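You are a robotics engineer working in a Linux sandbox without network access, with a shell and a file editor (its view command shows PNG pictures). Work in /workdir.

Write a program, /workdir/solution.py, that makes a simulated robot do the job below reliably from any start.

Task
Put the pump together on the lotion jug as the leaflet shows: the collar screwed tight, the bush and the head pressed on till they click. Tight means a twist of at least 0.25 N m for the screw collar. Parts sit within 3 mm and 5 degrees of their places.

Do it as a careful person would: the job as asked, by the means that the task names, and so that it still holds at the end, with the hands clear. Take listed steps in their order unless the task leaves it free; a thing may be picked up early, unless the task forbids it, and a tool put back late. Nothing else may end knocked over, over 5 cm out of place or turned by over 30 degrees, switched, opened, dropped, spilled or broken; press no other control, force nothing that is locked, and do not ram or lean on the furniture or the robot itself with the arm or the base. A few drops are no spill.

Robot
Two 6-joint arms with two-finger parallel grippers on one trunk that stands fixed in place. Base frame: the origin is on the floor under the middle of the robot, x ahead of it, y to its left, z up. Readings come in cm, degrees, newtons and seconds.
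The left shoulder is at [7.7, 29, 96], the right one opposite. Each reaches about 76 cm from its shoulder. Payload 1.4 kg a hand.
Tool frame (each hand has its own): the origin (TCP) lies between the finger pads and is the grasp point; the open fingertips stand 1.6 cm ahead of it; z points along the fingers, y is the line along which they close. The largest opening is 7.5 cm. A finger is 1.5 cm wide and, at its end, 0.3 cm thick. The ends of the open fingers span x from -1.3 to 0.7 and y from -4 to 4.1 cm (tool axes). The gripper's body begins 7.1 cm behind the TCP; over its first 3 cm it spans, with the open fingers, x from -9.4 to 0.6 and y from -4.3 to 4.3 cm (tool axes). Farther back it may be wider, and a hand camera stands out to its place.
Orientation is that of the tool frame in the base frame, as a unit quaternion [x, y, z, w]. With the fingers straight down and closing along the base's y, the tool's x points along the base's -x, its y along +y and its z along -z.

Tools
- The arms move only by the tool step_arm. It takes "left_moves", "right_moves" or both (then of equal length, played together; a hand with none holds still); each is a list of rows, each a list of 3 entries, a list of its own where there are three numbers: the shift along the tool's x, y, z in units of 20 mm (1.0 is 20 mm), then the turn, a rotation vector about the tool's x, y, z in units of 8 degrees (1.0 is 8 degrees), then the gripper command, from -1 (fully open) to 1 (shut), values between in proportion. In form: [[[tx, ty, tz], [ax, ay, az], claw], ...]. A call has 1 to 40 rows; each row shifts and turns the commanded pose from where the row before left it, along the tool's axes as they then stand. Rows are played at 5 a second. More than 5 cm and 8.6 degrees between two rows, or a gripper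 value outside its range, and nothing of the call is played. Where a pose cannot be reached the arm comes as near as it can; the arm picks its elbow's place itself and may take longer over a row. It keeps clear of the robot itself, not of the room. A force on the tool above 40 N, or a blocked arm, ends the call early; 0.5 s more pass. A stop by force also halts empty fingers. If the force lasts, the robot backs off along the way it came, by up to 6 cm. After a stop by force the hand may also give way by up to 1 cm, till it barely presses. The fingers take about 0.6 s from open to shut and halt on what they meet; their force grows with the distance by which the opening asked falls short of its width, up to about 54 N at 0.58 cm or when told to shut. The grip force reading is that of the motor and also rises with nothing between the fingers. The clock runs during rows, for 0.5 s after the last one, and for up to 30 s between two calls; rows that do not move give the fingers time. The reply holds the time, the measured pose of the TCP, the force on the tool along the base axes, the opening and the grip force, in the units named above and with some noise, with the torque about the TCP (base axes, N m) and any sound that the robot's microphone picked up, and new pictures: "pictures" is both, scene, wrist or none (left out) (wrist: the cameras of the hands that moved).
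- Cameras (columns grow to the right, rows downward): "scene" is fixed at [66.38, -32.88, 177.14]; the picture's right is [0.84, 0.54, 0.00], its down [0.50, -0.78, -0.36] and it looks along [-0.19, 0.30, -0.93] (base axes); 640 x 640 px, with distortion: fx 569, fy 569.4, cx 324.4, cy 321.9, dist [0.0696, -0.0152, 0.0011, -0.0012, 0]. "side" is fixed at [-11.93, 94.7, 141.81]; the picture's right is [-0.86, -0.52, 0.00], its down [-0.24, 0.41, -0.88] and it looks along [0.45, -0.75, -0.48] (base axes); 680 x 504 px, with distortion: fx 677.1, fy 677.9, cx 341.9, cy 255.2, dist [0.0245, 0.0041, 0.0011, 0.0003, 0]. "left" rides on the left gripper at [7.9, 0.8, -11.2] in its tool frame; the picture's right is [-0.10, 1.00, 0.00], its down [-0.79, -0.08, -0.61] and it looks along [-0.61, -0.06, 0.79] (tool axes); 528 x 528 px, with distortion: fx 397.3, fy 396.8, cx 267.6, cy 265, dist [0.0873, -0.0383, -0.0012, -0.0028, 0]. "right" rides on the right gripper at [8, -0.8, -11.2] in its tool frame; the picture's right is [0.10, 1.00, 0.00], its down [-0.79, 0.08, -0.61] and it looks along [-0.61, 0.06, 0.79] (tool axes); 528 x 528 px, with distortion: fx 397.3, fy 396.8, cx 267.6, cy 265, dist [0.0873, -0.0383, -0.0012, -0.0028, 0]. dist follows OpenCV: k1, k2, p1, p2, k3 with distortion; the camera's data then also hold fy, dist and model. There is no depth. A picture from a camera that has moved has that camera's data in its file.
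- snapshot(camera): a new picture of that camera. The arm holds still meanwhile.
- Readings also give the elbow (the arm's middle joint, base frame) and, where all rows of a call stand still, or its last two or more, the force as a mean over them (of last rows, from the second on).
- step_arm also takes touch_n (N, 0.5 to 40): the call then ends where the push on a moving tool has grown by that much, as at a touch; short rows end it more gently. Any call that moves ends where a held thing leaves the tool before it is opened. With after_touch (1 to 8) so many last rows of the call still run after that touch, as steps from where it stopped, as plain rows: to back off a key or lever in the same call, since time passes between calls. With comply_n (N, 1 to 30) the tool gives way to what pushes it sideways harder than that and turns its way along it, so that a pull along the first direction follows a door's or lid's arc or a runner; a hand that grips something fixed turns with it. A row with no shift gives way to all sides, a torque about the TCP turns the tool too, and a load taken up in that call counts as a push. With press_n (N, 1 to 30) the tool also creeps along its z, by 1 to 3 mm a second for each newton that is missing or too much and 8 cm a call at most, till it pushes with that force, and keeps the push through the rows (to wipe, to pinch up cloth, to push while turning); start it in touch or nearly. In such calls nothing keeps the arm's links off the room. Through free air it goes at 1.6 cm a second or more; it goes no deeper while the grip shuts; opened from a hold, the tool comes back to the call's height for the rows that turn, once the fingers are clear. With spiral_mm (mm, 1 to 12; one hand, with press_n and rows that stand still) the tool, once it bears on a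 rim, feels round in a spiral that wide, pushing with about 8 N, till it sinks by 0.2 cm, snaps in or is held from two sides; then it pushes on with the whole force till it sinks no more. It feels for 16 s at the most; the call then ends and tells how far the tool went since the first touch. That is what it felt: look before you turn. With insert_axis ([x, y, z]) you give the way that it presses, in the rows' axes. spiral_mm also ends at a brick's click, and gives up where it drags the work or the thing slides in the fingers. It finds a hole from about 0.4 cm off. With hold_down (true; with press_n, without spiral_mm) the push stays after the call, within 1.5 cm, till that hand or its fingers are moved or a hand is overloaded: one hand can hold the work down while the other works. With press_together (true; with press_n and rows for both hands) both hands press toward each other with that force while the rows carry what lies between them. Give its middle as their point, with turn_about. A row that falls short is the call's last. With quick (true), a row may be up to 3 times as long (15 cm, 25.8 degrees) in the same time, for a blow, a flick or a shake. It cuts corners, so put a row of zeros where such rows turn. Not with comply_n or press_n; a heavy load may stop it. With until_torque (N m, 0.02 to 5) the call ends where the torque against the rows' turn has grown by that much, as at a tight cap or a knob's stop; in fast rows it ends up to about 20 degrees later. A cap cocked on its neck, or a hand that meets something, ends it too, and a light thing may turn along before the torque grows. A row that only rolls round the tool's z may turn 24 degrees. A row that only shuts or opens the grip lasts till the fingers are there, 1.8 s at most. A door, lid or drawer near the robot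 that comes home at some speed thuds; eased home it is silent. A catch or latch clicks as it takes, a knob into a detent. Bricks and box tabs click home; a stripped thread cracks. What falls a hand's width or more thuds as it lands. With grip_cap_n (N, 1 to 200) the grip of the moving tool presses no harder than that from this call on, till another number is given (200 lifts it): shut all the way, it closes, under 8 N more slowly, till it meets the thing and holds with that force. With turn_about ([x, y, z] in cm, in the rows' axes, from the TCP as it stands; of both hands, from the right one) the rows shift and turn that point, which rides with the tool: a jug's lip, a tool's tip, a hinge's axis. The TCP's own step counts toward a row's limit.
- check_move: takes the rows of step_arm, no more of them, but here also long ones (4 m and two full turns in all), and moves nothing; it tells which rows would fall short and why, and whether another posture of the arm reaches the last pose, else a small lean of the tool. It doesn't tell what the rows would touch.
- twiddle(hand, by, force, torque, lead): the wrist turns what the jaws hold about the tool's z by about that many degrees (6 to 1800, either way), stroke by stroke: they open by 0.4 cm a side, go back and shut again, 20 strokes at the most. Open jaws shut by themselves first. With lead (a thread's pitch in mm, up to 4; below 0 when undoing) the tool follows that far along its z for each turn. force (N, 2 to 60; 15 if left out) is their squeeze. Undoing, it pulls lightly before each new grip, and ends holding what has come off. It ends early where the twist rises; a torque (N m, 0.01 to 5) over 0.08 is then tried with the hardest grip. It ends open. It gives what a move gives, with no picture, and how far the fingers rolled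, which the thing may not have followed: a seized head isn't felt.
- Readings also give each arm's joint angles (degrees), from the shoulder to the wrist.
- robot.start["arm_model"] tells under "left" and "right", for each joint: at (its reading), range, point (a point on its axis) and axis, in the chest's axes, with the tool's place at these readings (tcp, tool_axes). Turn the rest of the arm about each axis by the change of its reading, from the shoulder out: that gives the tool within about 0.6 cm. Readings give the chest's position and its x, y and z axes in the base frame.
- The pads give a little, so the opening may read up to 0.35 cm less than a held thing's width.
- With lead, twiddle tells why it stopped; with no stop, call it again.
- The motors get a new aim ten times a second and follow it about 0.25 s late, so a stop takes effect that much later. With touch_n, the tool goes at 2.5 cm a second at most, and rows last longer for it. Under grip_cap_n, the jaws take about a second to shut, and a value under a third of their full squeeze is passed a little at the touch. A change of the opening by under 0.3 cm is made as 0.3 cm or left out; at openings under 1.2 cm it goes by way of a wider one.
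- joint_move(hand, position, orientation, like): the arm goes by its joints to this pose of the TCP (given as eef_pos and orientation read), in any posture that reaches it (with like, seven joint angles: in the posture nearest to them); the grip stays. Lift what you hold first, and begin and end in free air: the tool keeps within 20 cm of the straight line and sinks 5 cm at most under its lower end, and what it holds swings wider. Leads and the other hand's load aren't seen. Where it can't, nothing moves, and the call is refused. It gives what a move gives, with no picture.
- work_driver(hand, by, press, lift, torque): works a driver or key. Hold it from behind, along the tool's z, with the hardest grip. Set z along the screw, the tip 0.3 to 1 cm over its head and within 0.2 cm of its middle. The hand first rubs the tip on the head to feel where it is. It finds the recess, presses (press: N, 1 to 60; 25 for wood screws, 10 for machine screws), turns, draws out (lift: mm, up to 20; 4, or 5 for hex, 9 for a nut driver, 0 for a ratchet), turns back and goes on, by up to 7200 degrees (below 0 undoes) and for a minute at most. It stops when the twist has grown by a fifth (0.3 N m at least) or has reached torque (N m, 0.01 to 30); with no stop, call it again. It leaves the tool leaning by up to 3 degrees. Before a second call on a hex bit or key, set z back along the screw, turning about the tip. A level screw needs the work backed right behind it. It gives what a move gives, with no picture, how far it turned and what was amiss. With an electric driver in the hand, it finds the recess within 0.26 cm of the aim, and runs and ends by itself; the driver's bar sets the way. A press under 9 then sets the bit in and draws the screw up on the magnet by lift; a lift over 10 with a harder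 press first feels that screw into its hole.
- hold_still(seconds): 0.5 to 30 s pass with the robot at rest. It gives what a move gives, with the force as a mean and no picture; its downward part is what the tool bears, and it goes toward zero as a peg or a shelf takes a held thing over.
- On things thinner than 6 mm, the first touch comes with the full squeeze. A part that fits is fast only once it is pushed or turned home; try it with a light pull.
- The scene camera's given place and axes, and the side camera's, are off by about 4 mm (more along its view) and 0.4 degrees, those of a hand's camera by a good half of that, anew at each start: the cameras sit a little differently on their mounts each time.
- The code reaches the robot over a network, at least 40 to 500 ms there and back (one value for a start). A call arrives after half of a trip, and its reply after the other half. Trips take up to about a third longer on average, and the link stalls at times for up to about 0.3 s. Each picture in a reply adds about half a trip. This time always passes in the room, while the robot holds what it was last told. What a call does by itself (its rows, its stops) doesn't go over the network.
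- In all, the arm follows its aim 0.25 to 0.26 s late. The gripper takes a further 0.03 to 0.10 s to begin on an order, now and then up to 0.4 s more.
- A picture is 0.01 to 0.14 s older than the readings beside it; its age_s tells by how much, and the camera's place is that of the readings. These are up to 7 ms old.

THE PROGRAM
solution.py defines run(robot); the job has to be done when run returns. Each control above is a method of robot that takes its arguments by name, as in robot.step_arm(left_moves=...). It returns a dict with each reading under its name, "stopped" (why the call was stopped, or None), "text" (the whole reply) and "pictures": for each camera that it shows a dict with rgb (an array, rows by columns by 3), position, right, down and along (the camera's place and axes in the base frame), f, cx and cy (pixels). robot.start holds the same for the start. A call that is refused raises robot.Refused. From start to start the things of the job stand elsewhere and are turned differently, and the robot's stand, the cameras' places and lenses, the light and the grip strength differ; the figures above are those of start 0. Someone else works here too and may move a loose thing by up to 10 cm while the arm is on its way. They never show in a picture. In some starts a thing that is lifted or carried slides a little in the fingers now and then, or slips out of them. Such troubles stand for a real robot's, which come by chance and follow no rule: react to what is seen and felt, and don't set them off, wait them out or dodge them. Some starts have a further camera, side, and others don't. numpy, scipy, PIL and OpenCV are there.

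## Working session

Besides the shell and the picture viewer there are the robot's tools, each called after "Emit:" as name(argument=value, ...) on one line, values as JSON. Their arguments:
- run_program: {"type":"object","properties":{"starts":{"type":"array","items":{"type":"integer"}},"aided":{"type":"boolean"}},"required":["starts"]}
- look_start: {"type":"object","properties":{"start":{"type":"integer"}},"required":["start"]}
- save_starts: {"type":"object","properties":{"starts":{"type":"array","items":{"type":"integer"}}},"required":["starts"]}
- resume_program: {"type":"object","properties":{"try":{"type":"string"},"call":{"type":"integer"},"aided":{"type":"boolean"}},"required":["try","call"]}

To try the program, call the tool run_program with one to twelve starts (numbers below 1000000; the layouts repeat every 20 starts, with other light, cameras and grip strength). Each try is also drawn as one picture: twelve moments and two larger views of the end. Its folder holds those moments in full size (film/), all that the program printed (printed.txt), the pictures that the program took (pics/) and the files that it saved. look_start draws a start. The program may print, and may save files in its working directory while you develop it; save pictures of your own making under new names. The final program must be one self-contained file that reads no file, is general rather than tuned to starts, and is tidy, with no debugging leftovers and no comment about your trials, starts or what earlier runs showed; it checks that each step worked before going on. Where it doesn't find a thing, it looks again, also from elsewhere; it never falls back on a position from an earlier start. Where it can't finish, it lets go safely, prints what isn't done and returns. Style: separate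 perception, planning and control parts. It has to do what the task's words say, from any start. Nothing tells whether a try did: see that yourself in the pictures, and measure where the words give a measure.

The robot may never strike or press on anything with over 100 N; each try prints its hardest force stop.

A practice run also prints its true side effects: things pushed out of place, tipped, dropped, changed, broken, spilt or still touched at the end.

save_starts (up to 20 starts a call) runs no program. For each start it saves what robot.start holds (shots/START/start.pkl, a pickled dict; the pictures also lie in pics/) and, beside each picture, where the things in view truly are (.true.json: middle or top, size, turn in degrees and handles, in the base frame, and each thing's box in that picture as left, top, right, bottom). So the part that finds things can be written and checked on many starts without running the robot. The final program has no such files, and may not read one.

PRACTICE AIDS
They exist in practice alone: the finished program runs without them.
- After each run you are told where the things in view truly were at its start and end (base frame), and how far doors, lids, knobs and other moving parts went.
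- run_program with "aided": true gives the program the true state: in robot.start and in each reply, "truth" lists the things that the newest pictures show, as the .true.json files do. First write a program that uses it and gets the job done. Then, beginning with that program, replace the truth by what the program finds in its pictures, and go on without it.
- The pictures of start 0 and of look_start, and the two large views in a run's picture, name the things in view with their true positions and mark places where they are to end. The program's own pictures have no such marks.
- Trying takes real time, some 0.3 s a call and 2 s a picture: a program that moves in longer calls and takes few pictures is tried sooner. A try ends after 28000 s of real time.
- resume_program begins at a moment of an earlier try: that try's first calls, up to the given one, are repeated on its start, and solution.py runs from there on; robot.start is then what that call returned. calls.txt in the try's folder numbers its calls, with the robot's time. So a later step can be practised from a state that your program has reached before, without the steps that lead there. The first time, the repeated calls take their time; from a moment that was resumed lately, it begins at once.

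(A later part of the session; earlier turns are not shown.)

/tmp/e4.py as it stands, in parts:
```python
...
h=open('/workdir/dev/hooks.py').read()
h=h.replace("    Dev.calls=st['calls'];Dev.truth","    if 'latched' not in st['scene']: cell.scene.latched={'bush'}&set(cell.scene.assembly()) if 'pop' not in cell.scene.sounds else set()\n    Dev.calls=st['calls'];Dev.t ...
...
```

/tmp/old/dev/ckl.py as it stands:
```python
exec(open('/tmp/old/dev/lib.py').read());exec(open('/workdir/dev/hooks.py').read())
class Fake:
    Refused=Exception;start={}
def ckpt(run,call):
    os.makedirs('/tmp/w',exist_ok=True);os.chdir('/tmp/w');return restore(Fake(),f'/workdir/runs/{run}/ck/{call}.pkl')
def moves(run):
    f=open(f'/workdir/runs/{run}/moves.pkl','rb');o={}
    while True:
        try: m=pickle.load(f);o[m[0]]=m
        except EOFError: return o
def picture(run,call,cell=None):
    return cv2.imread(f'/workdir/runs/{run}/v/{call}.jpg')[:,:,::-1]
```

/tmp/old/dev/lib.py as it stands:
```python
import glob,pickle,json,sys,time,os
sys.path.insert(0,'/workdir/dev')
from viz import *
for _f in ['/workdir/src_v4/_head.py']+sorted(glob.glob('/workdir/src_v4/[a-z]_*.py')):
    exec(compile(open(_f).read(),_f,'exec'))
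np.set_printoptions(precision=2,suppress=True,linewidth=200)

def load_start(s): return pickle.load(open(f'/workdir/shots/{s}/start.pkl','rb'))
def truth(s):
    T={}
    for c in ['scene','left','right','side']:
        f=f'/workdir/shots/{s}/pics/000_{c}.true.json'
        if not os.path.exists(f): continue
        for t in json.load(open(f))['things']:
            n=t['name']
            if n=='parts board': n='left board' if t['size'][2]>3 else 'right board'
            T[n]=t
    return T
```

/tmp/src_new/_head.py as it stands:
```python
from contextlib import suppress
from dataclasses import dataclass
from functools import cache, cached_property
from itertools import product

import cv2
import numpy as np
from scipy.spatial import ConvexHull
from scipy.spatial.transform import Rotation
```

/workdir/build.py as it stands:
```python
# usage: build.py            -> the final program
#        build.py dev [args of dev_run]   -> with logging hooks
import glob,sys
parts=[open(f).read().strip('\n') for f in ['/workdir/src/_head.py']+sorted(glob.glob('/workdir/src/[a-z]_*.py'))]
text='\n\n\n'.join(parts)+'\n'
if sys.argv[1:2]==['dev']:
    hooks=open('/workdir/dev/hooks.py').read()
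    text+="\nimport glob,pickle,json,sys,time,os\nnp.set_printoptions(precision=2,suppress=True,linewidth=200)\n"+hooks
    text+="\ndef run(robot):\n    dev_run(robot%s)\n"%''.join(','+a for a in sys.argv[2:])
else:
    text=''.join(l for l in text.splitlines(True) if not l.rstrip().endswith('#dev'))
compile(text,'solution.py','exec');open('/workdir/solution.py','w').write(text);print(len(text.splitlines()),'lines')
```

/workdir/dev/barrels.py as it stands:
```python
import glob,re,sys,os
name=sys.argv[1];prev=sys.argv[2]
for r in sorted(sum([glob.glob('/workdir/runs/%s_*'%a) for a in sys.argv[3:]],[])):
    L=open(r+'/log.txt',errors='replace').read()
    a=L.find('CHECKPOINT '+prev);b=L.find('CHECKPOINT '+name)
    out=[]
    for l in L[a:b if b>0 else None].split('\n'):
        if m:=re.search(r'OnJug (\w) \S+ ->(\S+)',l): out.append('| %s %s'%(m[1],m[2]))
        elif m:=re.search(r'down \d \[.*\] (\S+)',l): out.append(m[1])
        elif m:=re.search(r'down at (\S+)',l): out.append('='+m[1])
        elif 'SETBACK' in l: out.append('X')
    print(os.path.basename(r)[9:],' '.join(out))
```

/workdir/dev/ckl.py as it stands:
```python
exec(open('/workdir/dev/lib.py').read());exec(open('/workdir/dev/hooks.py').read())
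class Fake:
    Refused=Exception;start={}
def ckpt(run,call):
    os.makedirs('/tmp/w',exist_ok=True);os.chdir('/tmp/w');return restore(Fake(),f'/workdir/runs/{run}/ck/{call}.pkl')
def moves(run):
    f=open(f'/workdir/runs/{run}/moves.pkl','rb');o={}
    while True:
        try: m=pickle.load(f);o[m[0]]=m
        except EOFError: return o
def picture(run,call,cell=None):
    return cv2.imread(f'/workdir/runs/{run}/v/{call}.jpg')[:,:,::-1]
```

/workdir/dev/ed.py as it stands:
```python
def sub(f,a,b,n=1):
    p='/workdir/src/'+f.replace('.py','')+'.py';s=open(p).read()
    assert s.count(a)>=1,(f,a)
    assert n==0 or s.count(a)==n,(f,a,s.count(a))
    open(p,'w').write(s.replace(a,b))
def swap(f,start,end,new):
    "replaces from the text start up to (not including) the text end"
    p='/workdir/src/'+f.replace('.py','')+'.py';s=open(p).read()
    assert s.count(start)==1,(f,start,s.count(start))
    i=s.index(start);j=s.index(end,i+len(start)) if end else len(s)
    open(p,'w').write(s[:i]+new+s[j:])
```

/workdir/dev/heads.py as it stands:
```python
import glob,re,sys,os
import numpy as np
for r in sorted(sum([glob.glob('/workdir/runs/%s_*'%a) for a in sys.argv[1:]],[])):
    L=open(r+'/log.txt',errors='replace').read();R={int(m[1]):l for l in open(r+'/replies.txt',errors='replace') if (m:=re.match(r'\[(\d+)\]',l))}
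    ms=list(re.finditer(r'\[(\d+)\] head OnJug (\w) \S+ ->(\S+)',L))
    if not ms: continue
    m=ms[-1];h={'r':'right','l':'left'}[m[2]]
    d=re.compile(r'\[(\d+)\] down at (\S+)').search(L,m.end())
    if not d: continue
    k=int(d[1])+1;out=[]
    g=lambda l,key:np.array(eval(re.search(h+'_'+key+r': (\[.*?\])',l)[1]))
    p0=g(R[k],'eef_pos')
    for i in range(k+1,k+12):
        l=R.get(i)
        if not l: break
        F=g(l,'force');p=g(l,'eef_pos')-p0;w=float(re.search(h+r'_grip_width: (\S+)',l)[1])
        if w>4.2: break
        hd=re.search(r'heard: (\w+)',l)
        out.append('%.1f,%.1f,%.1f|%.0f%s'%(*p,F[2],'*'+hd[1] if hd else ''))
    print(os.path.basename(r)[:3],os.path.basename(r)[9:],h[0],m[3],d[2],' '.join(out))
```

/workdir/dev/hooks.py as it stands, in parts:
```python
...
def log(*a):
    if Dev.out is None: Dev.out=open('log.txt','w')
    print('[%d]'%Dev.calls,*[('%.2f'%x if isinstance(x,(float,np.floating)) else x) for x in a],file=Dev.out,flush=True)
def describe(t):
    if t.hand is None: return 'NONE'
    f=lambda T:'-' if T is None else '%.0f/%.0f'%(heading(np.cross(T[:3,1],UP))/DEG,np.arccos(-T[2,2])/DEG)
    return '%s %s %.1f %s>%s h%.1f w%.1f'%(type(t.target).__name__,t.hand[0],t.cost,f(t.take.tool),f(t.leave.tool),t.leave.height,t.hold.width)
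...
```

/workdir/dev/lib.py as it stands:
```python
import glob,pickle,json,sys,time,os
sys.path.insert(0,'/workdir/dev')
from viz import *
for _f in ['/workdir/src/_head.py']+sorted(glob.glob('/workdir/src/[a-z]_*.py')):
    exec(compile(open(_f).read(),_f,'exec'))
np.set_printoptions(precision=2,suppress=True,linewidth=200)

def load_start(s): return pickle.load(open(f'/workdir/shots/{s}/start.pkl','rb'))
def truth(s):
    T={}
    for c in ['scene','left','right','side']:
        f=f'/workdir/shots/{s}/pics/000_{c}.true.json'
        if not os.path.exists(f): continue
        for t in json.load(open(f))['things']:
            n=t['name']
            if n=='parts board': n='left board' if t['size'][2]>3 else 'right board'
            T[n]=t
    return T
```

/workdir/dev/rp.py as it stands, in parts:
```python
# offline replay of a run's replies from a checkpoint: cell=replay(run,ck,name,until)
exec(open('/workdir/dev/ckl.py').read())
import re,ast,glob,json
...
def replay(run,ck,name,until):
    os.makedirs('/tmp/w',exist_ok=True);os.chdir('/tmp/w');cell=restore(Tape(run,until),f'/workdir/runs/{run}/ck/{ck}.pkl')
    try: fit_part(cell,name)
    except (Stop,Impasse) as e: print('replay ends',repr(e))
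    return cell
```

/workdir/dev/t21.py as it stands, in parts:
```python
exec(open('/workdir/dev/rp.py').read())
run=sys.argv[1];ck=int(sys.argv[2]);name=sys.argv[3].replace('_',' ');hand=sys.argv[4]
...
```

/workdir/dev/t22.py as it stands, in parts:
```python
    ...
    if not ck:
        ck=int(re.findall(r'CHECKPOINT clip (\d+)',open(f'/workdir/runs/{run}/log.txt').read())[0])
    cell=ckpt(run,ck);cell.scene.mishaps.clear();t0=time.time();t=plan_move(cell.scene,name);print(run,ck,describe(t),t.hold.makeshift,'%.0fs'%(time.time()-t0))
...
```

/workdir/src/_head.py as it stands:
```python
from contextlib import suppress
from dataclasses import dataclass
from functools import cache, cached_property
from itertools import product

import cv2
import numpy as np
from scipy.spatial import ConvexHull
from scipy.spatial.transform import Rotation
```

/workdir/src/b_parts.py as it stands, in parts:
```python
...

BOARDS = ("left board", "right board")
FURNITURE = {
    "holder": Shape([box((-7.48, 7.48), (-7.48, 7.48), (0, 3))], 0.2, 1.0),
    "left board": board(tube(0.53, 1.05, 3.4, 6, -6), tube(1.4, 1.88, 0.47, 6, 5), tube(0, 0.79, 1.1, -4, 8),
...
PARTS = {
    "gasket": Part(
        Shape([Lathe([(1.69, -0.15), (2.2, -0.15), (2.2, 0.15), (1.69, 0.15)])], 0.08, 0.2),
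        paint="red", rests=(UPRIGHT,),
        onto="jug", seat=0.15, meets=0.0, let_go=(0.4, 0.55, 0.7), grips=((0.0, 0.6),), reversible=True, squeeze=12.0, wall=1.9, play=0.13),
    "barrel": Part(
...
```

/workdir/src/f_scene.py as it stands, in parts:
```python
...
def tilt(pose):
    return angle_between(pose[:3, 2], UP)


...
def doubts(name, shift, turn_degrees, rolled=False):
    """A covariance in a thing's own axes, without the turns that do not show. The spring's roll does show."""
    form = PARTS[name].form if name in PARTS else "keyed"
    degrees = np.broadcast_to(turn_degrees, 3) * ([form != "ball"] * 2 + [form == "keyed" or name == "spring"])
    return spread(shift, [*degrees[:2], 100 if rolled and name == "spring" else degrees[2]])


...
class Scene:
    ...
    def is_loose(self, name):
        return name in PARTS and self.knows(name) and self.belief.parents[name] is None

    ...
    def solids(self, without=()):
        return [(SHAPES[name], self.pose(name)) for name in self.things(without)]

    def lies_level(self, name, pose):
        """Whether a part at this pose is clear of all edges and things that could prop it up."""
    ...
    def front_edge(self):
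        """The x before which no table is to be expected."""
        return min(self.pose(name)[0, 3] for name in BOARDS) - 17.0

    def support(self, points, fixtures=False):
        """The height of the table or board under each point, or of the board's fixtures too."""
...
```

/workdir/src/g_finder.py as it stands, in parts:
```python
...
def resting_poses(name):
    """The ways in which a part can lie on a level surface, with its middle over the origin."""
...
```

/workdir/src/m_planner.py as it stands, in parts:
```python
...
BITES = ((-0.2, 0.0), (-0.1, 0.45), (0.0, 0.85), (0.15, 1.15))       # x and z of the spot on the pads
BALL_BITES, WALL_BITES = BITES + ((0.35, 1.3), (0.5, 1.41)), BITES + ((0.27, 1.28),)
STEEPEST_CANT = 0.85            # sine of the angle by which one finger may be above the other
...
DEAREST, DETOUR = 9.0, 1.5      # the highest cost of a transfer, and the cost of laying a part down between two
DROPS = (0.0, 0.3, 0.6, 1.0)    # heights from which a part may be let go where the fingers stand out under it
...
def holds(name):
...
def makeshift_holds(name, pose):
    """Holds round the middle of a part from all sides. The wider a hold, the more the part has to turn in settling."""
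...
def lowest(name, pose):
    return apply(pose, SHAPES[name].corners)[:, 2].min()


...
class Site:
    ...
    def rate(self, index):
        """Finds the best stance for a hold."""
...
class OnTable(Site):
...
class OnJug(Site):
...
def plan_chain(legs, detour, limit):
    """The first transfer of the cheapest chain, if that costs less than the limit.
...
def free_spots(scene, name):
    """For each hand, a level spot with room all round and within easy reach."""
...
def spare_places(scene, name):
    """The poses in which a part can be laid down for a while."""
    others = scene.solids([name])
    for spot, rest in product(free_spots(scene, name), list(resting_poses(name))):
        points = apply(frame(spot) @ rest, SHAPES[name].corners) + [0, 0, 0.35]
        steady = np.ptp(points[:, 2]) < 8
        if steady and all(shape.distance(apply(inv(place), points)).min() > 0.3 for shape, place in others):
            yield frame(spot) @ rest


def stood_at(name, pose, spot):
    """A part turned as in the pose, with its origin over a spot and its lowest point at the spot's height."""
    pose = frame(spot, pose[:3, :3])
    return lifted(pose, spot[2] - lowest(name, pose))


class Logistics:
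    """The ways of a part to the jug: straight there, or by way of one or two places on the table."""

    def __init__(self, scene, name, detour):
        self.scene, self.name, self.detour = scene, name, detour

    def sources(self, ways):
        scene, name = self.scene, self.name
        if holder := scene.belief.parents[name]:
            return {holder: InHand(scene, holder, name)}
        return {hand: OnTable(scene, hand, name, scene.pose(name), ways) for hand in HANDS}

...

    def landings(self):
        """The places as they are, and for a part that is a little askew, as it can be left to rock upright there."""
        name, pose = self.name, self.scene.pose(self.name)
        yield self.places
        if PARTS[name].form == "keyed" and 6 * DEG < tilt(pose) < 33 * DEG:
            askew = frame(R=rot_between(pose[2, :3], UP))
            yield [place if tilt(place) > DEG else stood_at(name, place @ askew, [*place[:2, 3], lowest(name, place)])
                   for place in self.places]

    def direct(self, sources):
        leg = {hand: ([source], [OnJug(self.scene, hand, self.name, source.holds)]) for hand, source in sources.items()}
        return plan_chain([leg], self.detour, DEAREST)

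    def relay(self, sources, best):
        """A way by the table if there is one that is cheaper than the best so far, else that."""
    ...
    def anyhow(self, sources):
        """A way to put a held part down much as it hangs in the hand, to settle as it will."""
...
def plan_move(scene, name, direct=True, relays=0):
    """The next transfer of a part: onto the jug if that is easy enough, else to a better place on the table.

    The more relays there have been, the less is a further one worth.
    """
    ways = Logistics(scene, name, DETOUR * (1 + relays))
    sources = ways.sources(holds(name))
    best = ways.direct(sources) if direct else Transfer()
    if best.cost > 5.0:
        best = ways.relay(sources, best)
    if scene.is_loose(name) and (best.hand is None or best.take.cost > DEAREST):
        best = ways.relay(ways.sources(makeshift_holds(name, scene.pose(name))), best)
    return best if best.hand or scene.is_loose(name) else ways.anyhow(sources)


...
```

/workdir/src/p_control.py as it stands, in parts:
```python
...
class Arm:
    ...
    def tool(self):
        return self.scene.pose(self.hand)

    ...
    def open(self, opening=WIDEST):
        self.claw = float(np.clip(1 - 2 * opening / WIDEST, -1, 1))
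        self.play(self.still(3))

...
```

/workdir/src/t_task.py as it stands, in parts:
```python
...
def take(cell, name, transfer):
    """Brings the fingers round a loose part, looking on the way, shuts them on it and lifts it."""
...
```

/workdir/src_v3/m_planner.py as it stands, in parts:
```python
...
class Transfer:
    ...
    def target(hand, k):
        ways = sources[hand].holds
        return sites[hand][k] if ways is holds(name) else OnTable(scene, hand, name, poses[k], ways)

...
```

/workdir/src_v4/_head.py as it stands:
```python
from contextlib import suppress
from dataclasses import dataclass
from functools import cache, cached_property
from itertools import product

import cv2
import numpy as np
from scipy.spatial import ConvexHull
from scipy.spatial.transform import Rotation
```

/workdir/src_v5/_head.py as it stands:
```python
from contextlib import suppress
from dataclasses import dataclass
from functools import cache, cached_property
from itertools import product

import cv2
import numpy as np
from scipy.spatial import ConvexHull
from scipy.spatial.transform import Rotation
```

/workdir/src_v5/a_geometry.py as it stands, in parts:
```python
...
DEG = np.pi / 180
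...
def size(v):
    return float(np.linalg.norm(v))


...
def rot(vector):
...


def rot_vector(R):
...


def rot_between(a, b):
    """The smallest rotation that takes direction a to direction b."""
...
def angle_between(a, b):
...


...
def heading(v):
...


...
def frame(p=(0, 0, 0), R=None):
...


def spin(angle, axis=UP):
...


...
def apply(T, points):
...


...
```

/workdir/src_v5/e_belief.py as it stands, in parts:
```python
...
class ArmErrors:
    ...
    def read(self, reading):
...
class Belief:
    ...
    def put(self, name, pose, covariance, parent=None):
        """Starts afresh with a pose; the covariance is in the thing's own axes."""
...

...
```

```bash
cd /workdir; cat > /tmp/e1.py <<'EOF'
exec(open('/workdir/dev/ed.py').read())
sub('b_parts','''BOARDS = ("left board", "right board")
''','''BOARDS = ("left board", "right board")
RAILS = (-7.0, -7.0, 0.8)       # the spot on the left board where two rails hold the gasket up for the fingers
''')
sub('m_planner','''BITES + ((0.27, 1.28),)''','''BITES + ((0.27, 1.28), (0.4, 1.35))''')
sub('m_planner','''    others = scene.solids([name])
    for spot, rest in product(free_spots(scene, name), list(resting_poses(name))):
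''','''    others, rails = scene.solids([name]), [apply(scene.pose(BOARDS[0]), RAILS)] * (name == "gasket")
    for spot, rest in product(free_spots(scene, name) + rails, list(resting_poses(name))):
''')
sub('m_planner','''    def direct(self, sources):
''','''    def direct(self, sources, limit=DEAREST):
''')
sub('m_planner','''        return plan_chain([leg], self.detour, DEAREST)''','''        return plan_chain([leg], self.detour, limit)''')
sub('m_planner','''    if scene.is_loose(name) and (best.hand is None or best.take.cost > DEAREST):
        best = ways.relay(ways.sources(makeshift_holds(name, scene.pose(name))), best)
    return best if best.hand or scene.is_loose(name) else ways.anyhow(sources)
''','''    if not scene.is_loose(name):
        return best if best.hand else ways.anyhow(sources)
    if best.hand is None:
        best = ways.direct(sources, 2 * DEAREST)
    if best.hand is None or best.take.cost > DEAREST:
        best = ways.relay(ways.sources(makeshift_holds(name, scene.pose(name))), best)
    return best
''')
EOF
python /tmp/e1.py
cat > dev/gaps.py <<'EOF'
# planner coverage: parts in random resting poses at random places; prints the cases without a plan
exec(open('/workdir/dev/ckl.py').read())
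import re
names=[n.replace('_',' ') for n in sys.argv[3:]] or list(PARTS);rng=np.random.default_rng(int(sys.argv[1]));N=int(sys.argv[2])
runs=sorted(os.path.basename(p) for p in glob.glob('/workdir/runs/03[49]_*') if 'END DONE' in open(p+'/log.txt').read())
for name in names:
    out=[]
    for i in range(N):
        run=runs[rng.integers(len(runs))];prev=(['survey']+list(PARTS))[list(PARTS).index(name)]
        ck=int(re.findall(r'CHECKPOINT %s (\d+)'%prev,open(f'/workdir/runs/{run}/log.txt').read())[0])
        s=ckpt(run,ck).scene;s.mishaps.clear();home=s.pose(name);rests=list(resting_poses(name))
        if name!='gasket' and rng.random()<.5: rests=[spin(rng.uniform(0,6.3))@r for r in rests if angle_between(r[2,:3],home[2,:3])<.5] or rests
        for _ in range(200):
            a=rng.uniform(0,2*np.pi);spot=home[:3,3]+rng.uniform(4,10)*np.array([np.cos(a),np.sin(a),0]);spot[2]=s.support(spot)
            pose=frame(spot)@spin(rng.uniform(0,6.3))@rests[rng.integers(len(rests))]
            if s.lies_level(name,pose) and spot[0]>s.front_edge()+4: break
        s.belief.put(name,pose,doubts(name,.1,1));t0=time.time();t=plan_move(s,name)
        line='%s %s at %s down %s jug %s: %s%s take %.1f %.0fs'%(name,run,pose[:2,3].round(),-pose[2,:3].round(1),s.pose('jug')[:2,3].round(),describe(t),' MAKESHIFT' if t.hand and t.hold.makeshift else '',t.take.cost if t.hand else 0,time.time()-t0)
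        out.append(t.cost)
        if t.cost>(16 if name=='gasket' else 11) or t.hold.makeshift: print(line,flush=True)
    print(name,'costs',np.sort(out).round(1),flush=True)
EOF
cat > /tmp/a.py <<'EOF'
exec(open('/workdir/dev/rp.py').read())
cell=ckpt('039_start281',32);s=cell.scene;t=plan_move(s,'gasket');print(describe(t),t.target.pose[:3,3])
cell=replay('039_start281',40,'gasket',44);s=cell.scene;t=plan_move(s,'gasket');print(describe(t),t.target.pose[:3,3],t.take.cost,t.hold.cost)
EOF
export OMP_NUM_THREADS=1; python /tmp/a.py; python dev/gaps.py 1 24 gasket
```

```text
OnTable l 6.2 ->-80/25 h0.6 w0.7 [45.48 12.3  75.74]
gasket: the gasket does not lie as it seemed to
replay ends Stop(45)
OnTable l 12.1 -50/20>-70/20 h0.0 w0.6 [45.51 12.27 75.74] 6.476955105462378 1.415
gasket costs [ 8.   8.   8.   8.   8.   8.   8.3  8.4  8.5  8.6  8.6  8.7  8.7  8.7  8.7  8.7  8.8  8.8  8.9 11.5 11.5 12.4 12.5 12.6]
```

```bash
cd /workdir; python build.py dev "ck='039_start281:32:gasket:gasket,039_start281:40:gasket:gasket'"; (OMP_NUM_THREADS=1 nohup python dev/gaps.py 2 20 barrel steel_ball spring piston bush collar blue_ball clip head > /tmp/gaps.txt 2>&1 &)
```

```text
2917 lines
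```

Emit:
resume_program(try="039_start281", call=40)

```text
start 281: the program ran to its end; ended at 223 s after 51 calls; force stops 0; side effects: none; picture: runs/040_start281/film.png
truly, at the start (base frame, cm): neck gasket middle [45.5, 12.4, 75.7], turned -81.0 degrees; pump barrel middle [38.0, 27.2, 76.5], turned 72.0 degrees; steel ball middle [51.3, 31.7, 75.5], turned -58.0 degrees; pump spring middle [58.5, 29.9, 77.0], turned 47.0 degrees; pump piston middle [51.4, 8.1, 78.3], turned 15.0 degrees; blue ball middle [56.3, -46.8, 75.4], turned -99.0 degrees; lock clip middle [55.4, -37.9, 75.8], turned 166.0 degrees; guide bush middle [56.7, -30.4, 75.7], turned 63.0 degrees; screw collar middle [62.0, -24.9, 75.8], turned -103.0 degrees; pump head middle [45.5, -39.9, 76.2], turned 84.0 degrees; parts board middle [57.1, -37.4, 75.0], turned -104.0 degrees; parts board middle [51.3, 20.4, 76.1], turned -81.0 degrees
truly, at the end (base frame, cm): neck gasket middle [52.4, -7.9, 86.8], turned 23.0 degrees; pump barrel middle [38.4, 28.6, 76.5], turned 70.0 degrees; steel ball middle [51.3, 31.7, 75.5], turned -59.0 degrees; pump spring middle [58.5, 29.8, 77.0], turned 47.0 degrees; pump piston middle [51.3, 8.1, 78.3], turned 15.0 degrees; blue ball middle [56.3, -46.8, 75.4], turned -99.0 degrees; lock clip middle [55.4, -37.9, 75.8], turned 166.0 degrees; guide bush middle [56.7, -30.4, 75.7], turned 63.0 degrees; screw collar middle [62.0, -24.9, 75.8], turned -103.0 degrees; pump head middle [45.5, -39.9, 76.2], turned 84.0 degrees; parts board middle [57.1, -37.4, 75.0], turned -104.0 degrees; parts board middle [51.3, 20.3, 76.1], turned -81.0 degrees
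gasket: the gasket does not lie as it seemed to
```

Emit:
resume_program(try="039_start281", call=32)

```text
start 281: the program ran to its end; ended at 171 s after 39 calls; force stops 0; side effects: none; picture: runs/041_start281/film.png
truly, at the start (base frame, cm): neck gasket middle [45.5, 12.4, 75.7], turned -81.0 degrees; pump barrel middle [38.0, 27.2, 76.5], turned 72.0 degrees; steel ball middle [51.3, 31.7, 75.5], turned -58.0 degrees; pump spring middle [58.5, 29.9, 77.0], turned 47.0 degrees; pump piston middle [51.4, 8.1, 78.3], turned 15.0 degrees; blue ball middle [56.3, -46.8, 75.4], turned -99.0 degrees; lock clip middle [55.4, -37.9, 75.8], turned 166.0 degrees; guide bush middle [56.7, -30.4, 75.7], turned 63.0 degrees; screw collar middle [62.0, -24.9, 75.8], turned -103.0 degrees; pump head middle [45.5, -39.9, 76.2], turned 84.0 degrees; parts board middle [57.1, -37.4, 75.0], turned -104.0 degrees; parts board middle [51.3, 20.4, 76.1], turned -81.0 degrees
truly, at the end (base frame, cm): neck gasket middle [52.4, -7.9, 86.8], turned -19.0 degrees; pump barrel middle [38.4, 28.6, 76.5], turned 70.0 degrees; steel ball middle [51.3, 31.7, 75.5], turned -59.0 degrees; pump spring middle [58.4, 29.8, 77.0], turned 47.0 degrees; pump piston middle [51.3, 8.1, 78.3], turned 15.0 degrees; blue ball middle [56.3, -46.8, 75.4], turned -99.0 degrees; lock clip middle [55.4, -37.9, 75.8], turned 166.0 degrees; guide bush middle [56.7, -30.4, 75.7], turned 63.0 degrees; screw collar middle [62.0, -24.9, 75.8], turned -103.0 degrees; pump head middle [45.5, -39.9, 76.2], turned 84.0 degrees; parts board middle [57.1, -37.4, 75.0], turned -104.0 degrees; parts board middle [51.2, 20.3, 76.1], turned -81.0 degrees
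```

```bash
cd /workdir; for r in 040 041; do grep -v "look\|CHECKP" runs/${r}_start281/log.txt | cut -c1-200; echo; done; cat /tmp/gaps.txt
```

```text
[40] gasket OnJug l 1.4 0/15>-30/40 h0.7 w0.6
[43]   found gasket [49.1  21.88 74.95] tilt 0 support 0.93
[43] SETBACK gasket the gasket does not lie as it seemed to
[45] gasket OnTable l 12.2 -50/20>-70/20 h0.0 w0.6
[53] grasp error [-0.01  0.01 -0.1  -0.11 -0.17 -0.11]
[54] opening 0.48 0.60
[56] gasket OnTable l 4.1 ->-70/20 h0.0 w0.6
[64] gasket OnJug l 2.2 -70/41>-50/40 h0.6 w0.6
[72] grasp error [-0.24  0.01 -0.12  0.11  0.32  0.05]
[73] opening 0.52 0.60
[75] gasket OnJug l 0.6 ->-40/40 h0.6 w0.6
[83] miss [ 0.03 -0.1   0.  ] turn 0.13 height -0.00
[87]   on jug gasket True ['0.87/320 0.86/320 0.86/320', '0.85/260 0.76/264 0.84/260']
[87] rests gasket height 0.01 miss [ 0.05 -0.1   0.  ] turn 0.14
[91] END DONE real 103 cpu 21 sim 223.00

[32] gasket OnTable l 6.2 ->-80/25 h0.6 w0.7
[40] gasket OnJug l 2.2 -80/40>-30/40 h0.7 w0.6
[48] grasp error [-0.13  0.01 -0.07  0.27  0.08 -0.21]
[49] opening 0.56 0.60
[51] gasket OnJug l 1.1 ->-40/38 h0.7 w0.7
[59] miss [-0.01 -0.15  0.  ] turn 0.52 height -0.04
[63] miss [ 0.11 -0.05  0.  ] turn 0.25 height -0.28
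[67]   on jug gasket True ['0.91/320 0.91/320', '0.85/250 0.85/263']
[67] rests gasket height 0.01 miss [ 0.13 -0.04  0.  ] turn 0.20
[71] END DONE real 76 cpu 13 sim 171.10

barrel costs [2.8 2.9 3.2 3.4 3.5 3.7 3.7 4.7 4.9 5.  5.1 5.5 6.2 6.7 6.8 6.8 7.1 7.2 7.4 7.9]
steel ball costs [0.4 0.4 0.5 0.7 0.8 0.8 1.  1.  1.3 1.5 1.6 1.6 1.6 1.7 1.7 1.9 2.  2.2 2.4 3. ]
spring 039_start292 at [68.  2.] down [ 1. -0. -0.] jug [47. -8.]: OnTable l 12.0 -15/50>30/50 h0.0 w5.0 MAKESHIFT take 1.4 13s
spring 034_start272 at [69.  7.] down [ 1. -0. -0.] jug [48. -8.]: OnTable l 10.7 -30/50>1/30 h0.0 w5.0 MAKESHIFT take 0.7 13s
spring costs [ 0.4  0.4  0.5  0.6  0.8  0.9  1.   1.2  1.4  2.   2.3  2.4  2.6  2.7  2.9  3.3  4.1  5.7 10.7 12. ]
piston costs [0.1 0.1 0.1 0.2 0.2 0.4 0.4 0.5 0.6 1.6 2.4 2.5 2.5 2.6 2.8 2.9 3.3 3.9 4.2 6.9]
bush costs [0.6 0.7 0.7 0.7 0.7 0.9 0.9 1.  1.1 1.2 1.8 1.8 2.1 2.3 2.4 2.5 2.8 2.8 3.3 3.3]
collar costs [0.5 0.5 0.5 0.6 0.6 0.6 0.7 0.7 0.7 0.8 1.4 1.6 1.6 1.8 2.7 3.2 3.3 4.8 4.8 5.2]
blue ball costs [0.9 0.9 1.1 1.3 1.3 1.3 1.3 1.4 1.4 1.4 1.5 1.5 1.5 1.5 1.6 1.7 1.8 2.5 3.2 5.7]
clip 039_start283 at [ 36. -45.] down [-0.5  0.9  0. ] jug [48. -3.]: OnTable r 12.3 -76/16>-41/16 h0.0 w2.6 take 1.1 2s
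clip 039_start282 at [ 28. -35.] down [-0.5  0.9  0. ] jug [38.  2.]: OnTable r 14.4 -60/33>-45/60 h1.0 w2.6 take 2.3 3s
clip 034_start272 at [ 49. -37.] down [-0.5  0.9  0. ] jug [48. -8.]: OnTable r 15.3 -15/42>-1/42 h0.3 w2.6 take 2.8 2s
clip costs [ 0.7  0.8  0.9  1.   1.   1.1  1.4  1.4  2.   2.6  3.2  3.6  3.8  4.7  5.5  5.9  8.2 12.3 14.4 15.3]
head 034_start267 at [ 58. -47.] down [ 0.1 -0.   1. ] jug [42. -3.]: NONE take 0.0 4s
head 039_start295 at [ 53. -41.] down [ 0.1 -0.   1. ] jug [47. -8.]: NONE take 0.0 3s
head 039_start290 at [ 46. -34.] down [ 0.1 -0.   1. ] jug [37. -8.]: NONE take 0.0 3s
head costs [ 0.4  0.4  0.5  0.6  0.7  0.7  0.9  0.9  1.   1.   1.2  1.6  1.7  2.8  3.4  3.9 10.9  inf  inf  inf]
```

```bash
cd /workdir; cat > /tmp/a.py <<'EOF'
exec(open('/workdir/dev/ckl.py').read())
import re
run='039_start295';ck=int(re.findall(r'CHECKPOINT clip (\d+)',open(f'/workdir/runs/{run}/log.txt').read())[0])
s=ckpt(run,ck).scene;s.mishaps.clear();name='head'
rests=[r for r in resting_poses(name) if r[2,2]<-.9];spot=np.array([53,-41,74.8])
H=holds(name)
def desc(h):
    z=h.tool[:3,2];y=h.tool[:3,1];return 'z %s y %s w%.1f c%.1f'%(z.round(2),y.round(2),h.width,h.cost)
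w=Logistics(s,name,1.5)
side=[OnTable(s,'right',name,p,H,DROPS) for p in w.places if abs(p[2,2])<.6 and p[1,3]<0]
sc=np.array([x.costs for x in side]).min(0)
print(len(side),'side sites; holds finite',np.isfinite(sc).sum())
for r in rests[::4]:
    s.belief.put(name,frame(spot)@r,doubts(name,.1,1))
    a=OnTable(s,'right',name,s.pose(name),H);ok=np.where(np.isfinite(a.costs))[0]
    tot=a.costs+sc;print('yaw',heading(r[:3,0])/DEG,len(ok),np.isfinite(tot).sum())
    for k in np.argsort(tot)[:3]:
        if np.isfinite(tot[k]):
            a.rate(k);x=min(side,key=lambda x:x.costs[k]);x.rate(k);print('   ',desc(H[k]),a.costs[k],x.costs[k])
j=OnJug(s,'right',name,H);side=[OnTable(s,'right',name,p,H) for p in w.places if abs(p[2,2])<.6 and p[1,3]<0];sc=np.array([x.costs for x in side]).min(0);tot=sc+j.costs
for k in np.argsort(tot)[:6]:
    j.rate(k);x=min(side,key=lambda x:x.costs[k]);x.rate(k);print('side->jug',desc(H[k]),x.costs[k],j.costs[k])
L=np.array([np.arccos(-h.tool[2,2])/DEG for h in H]);print(np.unique(L.round(),return_counts=True))
EOF
OMP_NUM_THREADS=1 python /tmp/a.py
```

```text
46 side sites; holds finite 624
yaw 180.0 92 0
yaw -117.39130434782611 118 0
yaw -54.78260869565218 116 0
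yaw 7.8260869565217295 114 0
yaw 70.43478260869564 117 0
yaw 133.04347826086953 93 0
side->jug z [-0.45 -0.45 -0.77] y [ 0.71 -0.71  0.  ] w3.8 c0.7 151.00866580886495 0.19930011784086038
side->jug z [-0.54 -0.54 -0.64] y [ 0.71 -0.71  0.  ] w3.8 c0.7 61.02572735953774 0.43387189355364336
side->jug z [-0.61 -0.61 -0.5 ] y [ 0.71 -0.71  0.  ] w3.8 c0.7 87.9188204540519 0.7885994526238671
side->jug z [ 0.84 -0.22  0.5 ] y [-0.26 -0.97  0.  ] w2.5 c0.9 inf inf
side->jug z [ 0.91 -0.24  0.34] y [-0.26 -0.97  0.  ] w2.5 c0.9 inf inf
side->jug z [ 0.95 -0.25  0.17] y [-0.26 -0.97  0.  ] w2.5 c0.8 inf inf
(array([  0.,  10.,  20.,  30.,  40.,  50.,  60.,  70.,  80.,  90., 100., 110., 120., 130., 140., 150.]), array([ 54, 108, 108,  98,  96,  90,  90,  86, 120, 164, 130, 104, 116, 160, 168, 170]))
```

```bash
cd /workdir; grep -c "" /dev/null; for f in runs/03[0149]_*/log.txt; do grep -H "SOUND thud\|before search" $f | cut -c6-90; done; echo; cat runs/03[149]_*/log.txt | grep SETBACK | sed 's/^\[[0-9]*\] SETBACK //' | sort | uniq -c | sort -rn | head -40
```

```text
0
030_start233/log.txt:[144] CHECKPOINT before search piston 144 real 289 cpu 42
030_start234/log.txt:[520] CHECKPOINT before search clip 520 real 879 cpu 98
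031_start240/log.txt:[432] CHECKPOINT before search clip 432 real 1923 cpu 188
031_start241/log.txt:[31] SOUND thud
031_start241/log.txt:[51] CHECKPOINT before search barrel 51 real 207 cpu 36
031_start245/log.txt:[97] CHECKPOINT before search steel ball 97 real 278 cpu 47
031_start251/log.txt:[205] CHECKPOINT before search bush 205 real 452 cpu 80
031_start251/log.txt:[418] CHECKPOINT before search blue ball 418 real 1878 cpu 189
031_start258/log.txt:[283] CHECKPOINT before search bush 283 real 491 cpu 64
034_start265/log.txt:[69] CHECKPOINT before search barrel 69 real 226 cpu 40
034_start265/log.txt:[132] CHECKPOINT before search steel ball 132 real 318 cpu 55
034_start269/log.txt:[129] CHECKPOINT before search spring 129 real 300 cpu 45
034_start271/log.txt:[375] CHECKPOINT before search blue ball 375 real 722 cpu 83
034_start272/log.txt:[147] SOUND thud
034_start272/log.txt:[151] CHECKPOINT before search spring 151 real 315 cpu 46
034_start272/log.txt:[162] CHECKPOINT before search spring 162 real 332 cpu 51
039_start290/log.txt:[185] CHECKPOINT before search bush 185 real 373 cpu 54

     28 head the head has not clicked
     14 bush the bush met something on its way down
      9 clip the clip does not lie as it seemed to
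      6 barrel the barrel met something on its way down
      5 spring the spring does not lie as it seemed to
      4 bush the bush does not lie as it seemed to
      3 spring the spring met something on its way down
      3 gasket the gasket does not lie as it seemed to
      3 clip the fingers did not shut on the clip
      3 clip the clip met something on its way down
      3 barrel the fingers did not shut on the barrel
      2 steel ball the steel ball is not where it was
      2 steel ball the steel ball does not lie as it seemed to
      2 spring the spring does not line up
      2 spring the spring cannot be made out
      2 gasket the gasket does not sit right
      2 blue ball the blue ball is not where it was
      1 spring stopped in row 7 (left hand): the held thing left the tool; the commanded pose is now the measured one
      1 piston the piston does not lie as it seemed to
      1 head the head met something on its way down
      1 head the head does not lie as it seemed to
      1 gasket the gasket is not in the fingers as it was
      1 collar the collar does not lie as it seemed to
      1 clip stopped in row 5 (right hand): the held thing left the tool; the commanded pose is now the measured one
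      1 bush the bush is not where it was
      1 bush the bush does not line up
      1 bush the bush cannot be made out
      1 barrel the barrel is not where it was
      1 barrel the barrel does not lie as it seemed to
      1 barrel stopped in row 6 (left hand): the held thing left the tool; the commanded pose is now the measured one
```

```bash
cd /workdir; grep -n "^def " src/a_geometry.py | head -40; sed -n '/^def rot_between/,/^def /p' src/a_geometry.py; sed -n '/^def spin/,/^def /p' src/a_geometry.py
```

```text
9:def unit(v):
14:def size(v):
18:def skew(v):
22:def rot(vector):
26:def rot_vector(R):
30:def rot_between(a, b):
39:def angle_between(a, b):
43:def wrap(angle):
47:def heading(v):
51:def turn_onto(axis, a, b):
57:def turns(axis, angles):
63:def frame(p=(0, 0, 0), R=None):
71:def spin(angle, axis=UP):
75:def inv(T):
79:def apply(T, points):
83:def nudge(T, step):
88:def gap(A, B):
93:def carry(origin, point):
100:def both(T):
107:def spread(shift, turn_degrees):
112:def restated(covariance, T):
117:def along(a, b, spacing):
283:def box(xs, ys, zs):
287:def rod(radius, a, b):
292:def sphere(radius):
def rot_between(a, b):
    """The smallest rotation that takes direction a to direction b."""
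    a, b = unit(a), unit(b)
    axis = np.cross(a, b)
    if np.linalg.norm(axis) < 1e-9:
        axis = np.cross(a, [0.6, 0.8, 0.01])
    return rot(unit(axis) * angle_between(a, b))


def angle_between(a, b):
def spin(angle, axis=UP):
    return frame(R=rot(np.asarray(axis) * angle))


def inv(T):
```

```bash
cd /workdir; cat > /tmp/e1.py <<'EOF'
exec(open('/workdir/dev/ed.py').read())
sub('m_planner','''class Logistics:
''','''def askew(name, place, pose):
    """A resting pose, tipped toward the way in which the part is turned now, no farther than it can rock back from."""
    turn = rot_vector(rot_between(pose[2, :3], place[2, :3]))
    tipped = place @ frame(R=rot(turn / max(1, size(turn) / (30 * DEG))))
    return stood_at(name, tipped, [*place[:2, 3], lowest(name, place)])


class Logistics:
''')
swap('m_planner','    def landings(self):','    def direct(self','''    def landings(self):
        """The places as they are, and for a part that is tilted or upside down, as it can be left to rock into them."""
        name, pose = self.name, self.scene.pose(self.name)
        yield self.places
        if PARTS[name].form == "keyed" and 6 * DEG < tilt(pose) < 33 * DEG:
            yield [place if tilt(place) > DEG else askew(name, place, pose) for place in self.places]
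        elif PARTS[name].form == "keyed" and tilt(pose) > 150 * DEG:
            yield [askew(name, place, pose) for place in self.places]

''')
EOF
python /tmp/e1.py; cat > /tmp/a.py <<'EOF'
exec(open('/workdir/dev/ckl.py').read())
import re
run='039_start295';ck=int(re.findall(r'CHECKPOINT clip (\d+)',open(f'/workdir/runs/{run}/log.txt').read())[0])
s=ckpt(run,ck).scene;s.mishaps.clear();name='head'
for test in (lambda r:r[2,2]<-.9, lambda r:abs(r[2,2])<.6):
  rests=[r for r in resting_poses(name) if test(r)];spot=np.array([53,-41,74.8])
  for r in rests[::len(rests)//6]:
    s.belief.put(name,frame(spot)@r,doubts(name,.1,1));t0=time.time();t=plan_move(s,name)
    print('yaw %.0f tilt %.0f'%(heading(r[:3,0])/DEG,tilt(r)/DEG),describe(t),t.hand and (t.hold.makeshift,round(tilt(t.target.pose)/DEG),t.take.cost,t.leave.cost),'%.0fs'%(time.time()-t0))
EOF
OMP_NUM_THREADS=1 python /tmp/a.py
```

```text
yaw 180 tilt 176 OnTable r 11.4 90/30>68/52 h0.0 w2.5 (False, 99, np.float64(0.7210973464050222), np.float64(2.396373449139781)) 7s
yaw -133 tilt 176 OnTable r 12.0 107/28>-47/52 h0.0 w2.5 (False, 99, np.float64(1.216264280240916), np.float64(1.609986317793505)) 7s
yaw -86 tilt 176 OnTable r 12.4 -26/48>133/33 h0.0 w2.5 (False, 99, np.float64(0.5084904405628456), np.float64(2.53305811715872)) 7s
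yaw -39 tilt 176 OnTable r 9.0 81/28>78/52 h0.0 w2.5 (False, 99, np.float64(0.7688063193514117), np.float64(1.0026539658871767)) 5s
yaw 8 tilt 176 OnTable r 9.1 -52/48>-55/33 h0.0 w2.5 (False, 99, np.float64(0.704870875209822), np.float64(0.8879777147365615)) 5s
yaw 55 tilt 176 OnTable r 8.9 -5/48>-55/33 h0.0 w2.5 (False, 99, np.float64(0.4978493438523649), np.float64(0.8879777147365615)) 4s
yaw 102 tilt 176 OnTable r 9.2 27/59>-58/21 h0.0 w2.5 (False, 99, np.float64(1.2788314237536347), np.float64(0.35451392117420377)) 4s
yaw 149 tilt 176 OnTable r 8.9 -106/29>75/51 h0.0 w2.5 (False, 99, np.float64(0.7811874378615847), np.float64(0.7191622039660052)) 4s
yaw -9 tilt 70 OnTable r 6.1 70/17>-34/60 h0.3 w3.8 (False, 0, np.float64(0.857910532898852), np.float64(2.3163563440615746)) 3s
yaw 100 tilt 70 OnTable r 4.4 -0/50>-57/20 h0.0 w3.8 (False, 0, np.float64(1.056261639304628), np.float64(0.3086632954603058)) 3s
yaw -150 tilt 70 OnTable r 9.2 -71/43>86/43 h0.0 w3.8 (False, 70, np.float64(1.4766235979745006), np.float64(0.997574660893007)) 3s
yaw -40 tilt 70 OnTable r 6.0 39/17>-34/60 h0.3 w3.8 (False, 0, np.float64(0.7695052137094841), np.float64(2.3163563440615746)) 3s
yaw 87 tilt 70 OnTable r 10.0 8/18>-101/18 h0.0 w3.8 (False, 70, np.float64(1.3962871880514904), np.float64(1.8615773469904238)) 4s
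yaw -163 tilt 70 OnTable r 4.3 -62/50>-68/20 h0.0 w3.8 (False, 0, np.float64(1.4645214728558589), np.float64(0.3310800221857806)) 3s
yaw -53 tilt 70 OnTable r 4.2 47/50>-68/20 h0.0 w3.8 (False, 0, np.float64(1.3760122203985352), np.float64(0.3310800221857806)) 3s
```

```bash
cd /workdir; export OMP_NUM_THREADS=1; python dev/barrels.py barrel gasket 039 | cut -c1-170; python dev/barrels.py clip "blue ball" 039 | cut -c1-220;  python dev/heads.py 039 | cut -c1-220
```

```text
281 
282 | l -90/80 4.67 =3.92
283 | l -60/80 5.65 5.22 =4.17
284 | l 80/69 4.85 =3.72
289 | l -51/80 4.67 =3.77
290 | l -100/91 5.83 5.22 =4.05
291 | l 79/71 5.66 5.41 =3.82
292 | l -50/80 5.75 5.36 =5.04
294 | l -79/79 4.91 =4.11
295 | l -49/80 5.73 5.74 4.93 =4.12
297 | l 79/70 5.77 5.76 4.91 =3.26
299 | l -50/82 4.84 =3.90
281 
282 | r 28/19 3.49 3.58 3.51 3.31 3.52 3.49 3.52 =3.47 X | r 28/20 3.47 3.49 3.53 3.50 3.55 3.50 3.51 =3.47 X | r 27/20 1.87 =0.16
283 | r -2/30 3.42 3.47 3.48 3.55 3.49 3.53 3.47 =3.42 X | r -2/29 2.23 =0.25
284 | r 13/40 2.07 =0.04
289 | r 28/30 1.72 =0.03
290 | r 12/9 1.70 =0.06
291 X X | l -48/80 1.58 =0.28
292 | r 28/20 1.70 =0.22
294 | r 29/10 3.67 1.75 =0.05
295 | r -34/20 1.91 =-0.02
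297 | r 162/20 1.90 =0.09
299 | r -2/30 1.94 =0.00
039 282 r 163/20 0.61 0.0,-0.0,-0.3|10 -0.1,0.0,-0.4|13 -0.2,-0.0,-0.9|13*snap 0.0,-0.0,-0.6|5
039 283 r -2/27 0.83 0.0,-0.0,-0.4|5 0.0,-0.1,-0.6|12 -0.0,-0.1,-0.8|13 -0.1,-0.1,-1.1|13*snap 0.0,-0.1,-0.8|1
039 284 l -2/49 0.94 0.0,0.0,-0.5|8 -0.0,0.1,-0.7|13 -0.1,0.1,-1.2|14*snap 0.0,0.1,-0.9|4
039 289 r 13/31 0.95 0.0,-0.0,-0.6|11 -0.1,-0.1,-0.8|13 -0.2,-0.1,-1.2|14*snap 0.0,-0.1,-1.0|7
039 290 r 42/19 0.54 -0.0,0.1,-0.3|14 -0.1,0.0,-0.7|14*snap -0.0,0.1,-0.6|7
039 291 r 11/40 0.99 0.1,0.0,-0.2|10 -0.0,-0.0,-0.5|15 -0.1,-0.0,-1.0|16*snap 0.0,0.0,-0.7|5
039 292 r 41/20 0.91 -0.1,0.0,-0.4|8 -0.1,-0.0,-0.6|8 -0.1,-0.1,-0.8|15 -0.1,-0.1,-1.2|15*snap -0.1,-0.0,-0.9|1
039 294 r 150/22 0.90 0.0,-0.0,-0.5|11 -0.1,0.0,-0.7|15 -0.2,0.1,-1.1|16*snap 0.0,-0.0,-0.9|6
039 295 r -0/20 0.90 -0.1,0.0,-0.3|6 -0.1,0.0,-0.6|14 -0.2,0.1,-0.8|14 -0.3,0.0,-1.2|12*snap -0.2,-0.0,-0.8|0
039 297 r 11/31 1.03 0.0,-0.0,-0.5|7 -0.1,0.0,-0.8|12 -0.1,0.1,-0.9|15 -0.2,-0.0,-1.3|15*snap 0.1,-0.1,-1.0|3
039 299 r 11/39 0.75 0.0,0.1,-0.3|11 -0.0,0.0,-0.5|16 -0.1,0.1,-0.9|16*snap 0.0,0.1,-0.6|5
```

```bash
cd /workdir; awk '/CHECKPOINT blue ball/{p=1} p' runs/039_start282/log.txt | grep -v "look\|CHECKP" | cut -c1-170 | head -70
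```

```text
[419] clip OnJug r 1.1 -81/20>27/20 h0.1 w2.6
[427] grasp error [-0.03 -0.08  0.09  0.05 -0.12  0.12]
[428] opening 2.50 2.56
[430] clip OnJug r 0.0 ->28/19 h0.1 w2.6
[438] miss [0.1  0.13 0.  ] turn 0.47 height -0.23
[442] miss [0.   0.08 0.  ] turn 0.30 height 0.00
[443] STOPPED stopped in row 8 (right hand): the force on the tool changed by as much as was asked; the commanded pose now lies on the row's line, as far along as the too
[443] down 0 [-0.19 -0.27  0.  ] 3.49 probe 1.80 lean 0.05
[448] STOPPED stopped in row 8 (right hand): the force on the tool changed by as much as was asked; the commanded pose now lies on the row's line, as far along as the too
[448] down 1 [-0.27 -0.25  0.  ] 3.58 probe 1.80 lean 0.18
[453] STOPPED stopped in row 8 (right hand): the force on the tool changed by as much as was asked; the commanded pose now lies on the row's line, as far along as the too
[453] down 2 [ 0.17 -0.07  0.  ] 3.51 probe 1.80 lean 0.23
[458] STOPPED stopped in row 9 (right hand): the force on the tool changed by as much as was asked; the commanded pose now lies on the row's line, as far along as the too
[458] down 3 [-0.15 -0.25  0.  ] 3.31 probe 1.80 lean 0.30
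[463] STOPPED stopped in row 9 (right hand): the force on the tool changed by as much as was asked; the commanded pose now lies on the row's line, as far along as the too
[463] down 4 [-0.24 -0.    0.  ] 3.52 probe 1.80 lean 0.33
[468] STOPPED stopped in row 8 (right hand): the force on the tool changed by as much as was asked; the commanded pose now lies on the row's line, as far along as the too
[468] down 5 [ 0.17 -0.18  0.  ] 3.49 probe 1.80 lean 0.48
[473] STOPPED stopped in row 8 (right hand): the force on the tool changed by as much as was asked; the commanded pose now lies on the row's line, as far along as the too
[473] down 6 [-0.15  0.16  0.  ] 3.52 probe 1.80 lean 0.39
[474] down at 3.47 for 0.15
[474] SETBACK clip the clip met something on its way down
[477] clip OnJug r 0.9 ->28/20 h0.1 w2.6
[486] miss [0.22 0.09 0.  ] turn 0.52 height -0.20
[490] miss [0.15 0.14 0.  ] turn 0.89 height -0.38
[494] miss [0.06 0.06 0.  ] turn 0.38 height -0.19
[495] STOPPED stopped in row 7 (right hand): the force on the tool changed by as much as was asked; the commanded pose now lies on the row's line, as far along as the too
[495] down 0 [-0.25 -0.17  0.  ] 3.47 probe 1.80 lean 0.53
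[500] STOPPED stopped in row 9 (right hand): the force on the tool changed by as much as was asked; the commanded pose now lies on the row's line, as far along as the too
[500] down 1 [ 0.01 -0.12  0.  ] 3.49 probe 1.80 lean 0.45
[505] STOPPED stopped in row 9 (right hand): the force on the tool changed by as much as was asked; the commanded pose now lies on the row's line, as far along as the too
[505] down 2 [-0.05 -0.02  0.  ] 3.53 probe 1.80 lean 0.41
[510] STOPPED stopped in row 8 (right hand): the force on the tool changed by as much as was asked; the commanded pose now lies on the row's line, as far along as the too
[510] down 3 [ 0.02 -0.18  0.  ] 3.50 probe 1.80 lean 0.51
[515] STOPPED stopped in row 6 (right hand): the force on the tool changed by as much as was asked; the commanded pose now lies on the row's line, as far along as the too
[515] down 4 [-0.32  0.01  0.  ] 3.55 probe 1.80 lean 0.52
[520] STOPPED stopped in row 8 (right hand): the force on the tool changed by as much as was asked; the commanded pose now lies on the row's line, as far along as the too
[520] down 5 [ 0.17 -0.16  0.  ] 3.50 probe 1.80 lean 0.60
[525] STOPPED stopped in row 8 (right hand): the force on the tool changed by as much as was asked; the commanded pose now lies on the row's line, as far along as the too
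[525] down 6 [-0.11  0.08  0.  ] 3.51 probe 1.80 lean 0.61
[526] down at 3.47 for 0.15
[526] SETBACK clip the clip met something on its way down
[529] clip OnJug r 1.8 ->27/20 h0.1 w2.6
[537] miss [ 0.22 -0.02  0.  ] turn 0.62 height -0.21
[541] miss [0.02 0.11 0.  ] turn 0.31 height -0.07
[545] miss [ 0.05 -0.05  0.  ] turn 0.14 height -0.14
[546] down 0 [-0.08  0.12  0.  ] 1.87 probe 1.80 lean 0.40
[548] down at 0.16 for 0.15
[552]   on jug clip True ['0.83/141 0.81/159', '0.75/227 0.77/229']
[552] rests clip height 0.02 miss [0.09 0.   0.  ] turn 1.75
[552] head OnJug r 3.0 -51/20>162/20 h0.0 w3.8
[561] grasp error [ 0.03  0.02  0.04 -0.31 -0.01  0.06]
[562] opening 3.67 3.76
[564] head OnJug r 2.6 ->163/20 h0.0 w3.8
[573] miss [-0.08  0.1   0.  ] turn 0.64 height -0.03
[577] miss [0.05 0.17 0.  ] turn 0.47 height -0.14
[581] miss [-0.03  0.06  0.  ] turn 0.52 height 0.10
[582] STOPPED stopped in row 10 (right hand): the force on the tool changed by as much as was asked; the commanded pose now lies on the row's line, as far along as the to
[582] down 0 [-0.25  0.13  0.  ] 1.43 probe 0.45 lean 0.44
[587] STOPPED stopped in row 7 (right hand): the force on the tool changed by as much as was asked; the commanded pose now lies on the row's line, as far along as the too
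[587] down 1 [-0.11  0.17  0.  ] 1.45 probe 0.45 lean 0.57
[592] down 2 [-0.3   0.05  0.  ] 0.64 probe 0.45 lean 0.58
[593] down at 0.61 for 0.45
[597] SOUND snap
[602]   on jug head True ['0.83/210', '0.81/240']
[606] END DONE real 1023 cpu 128 sim 1292.30
```

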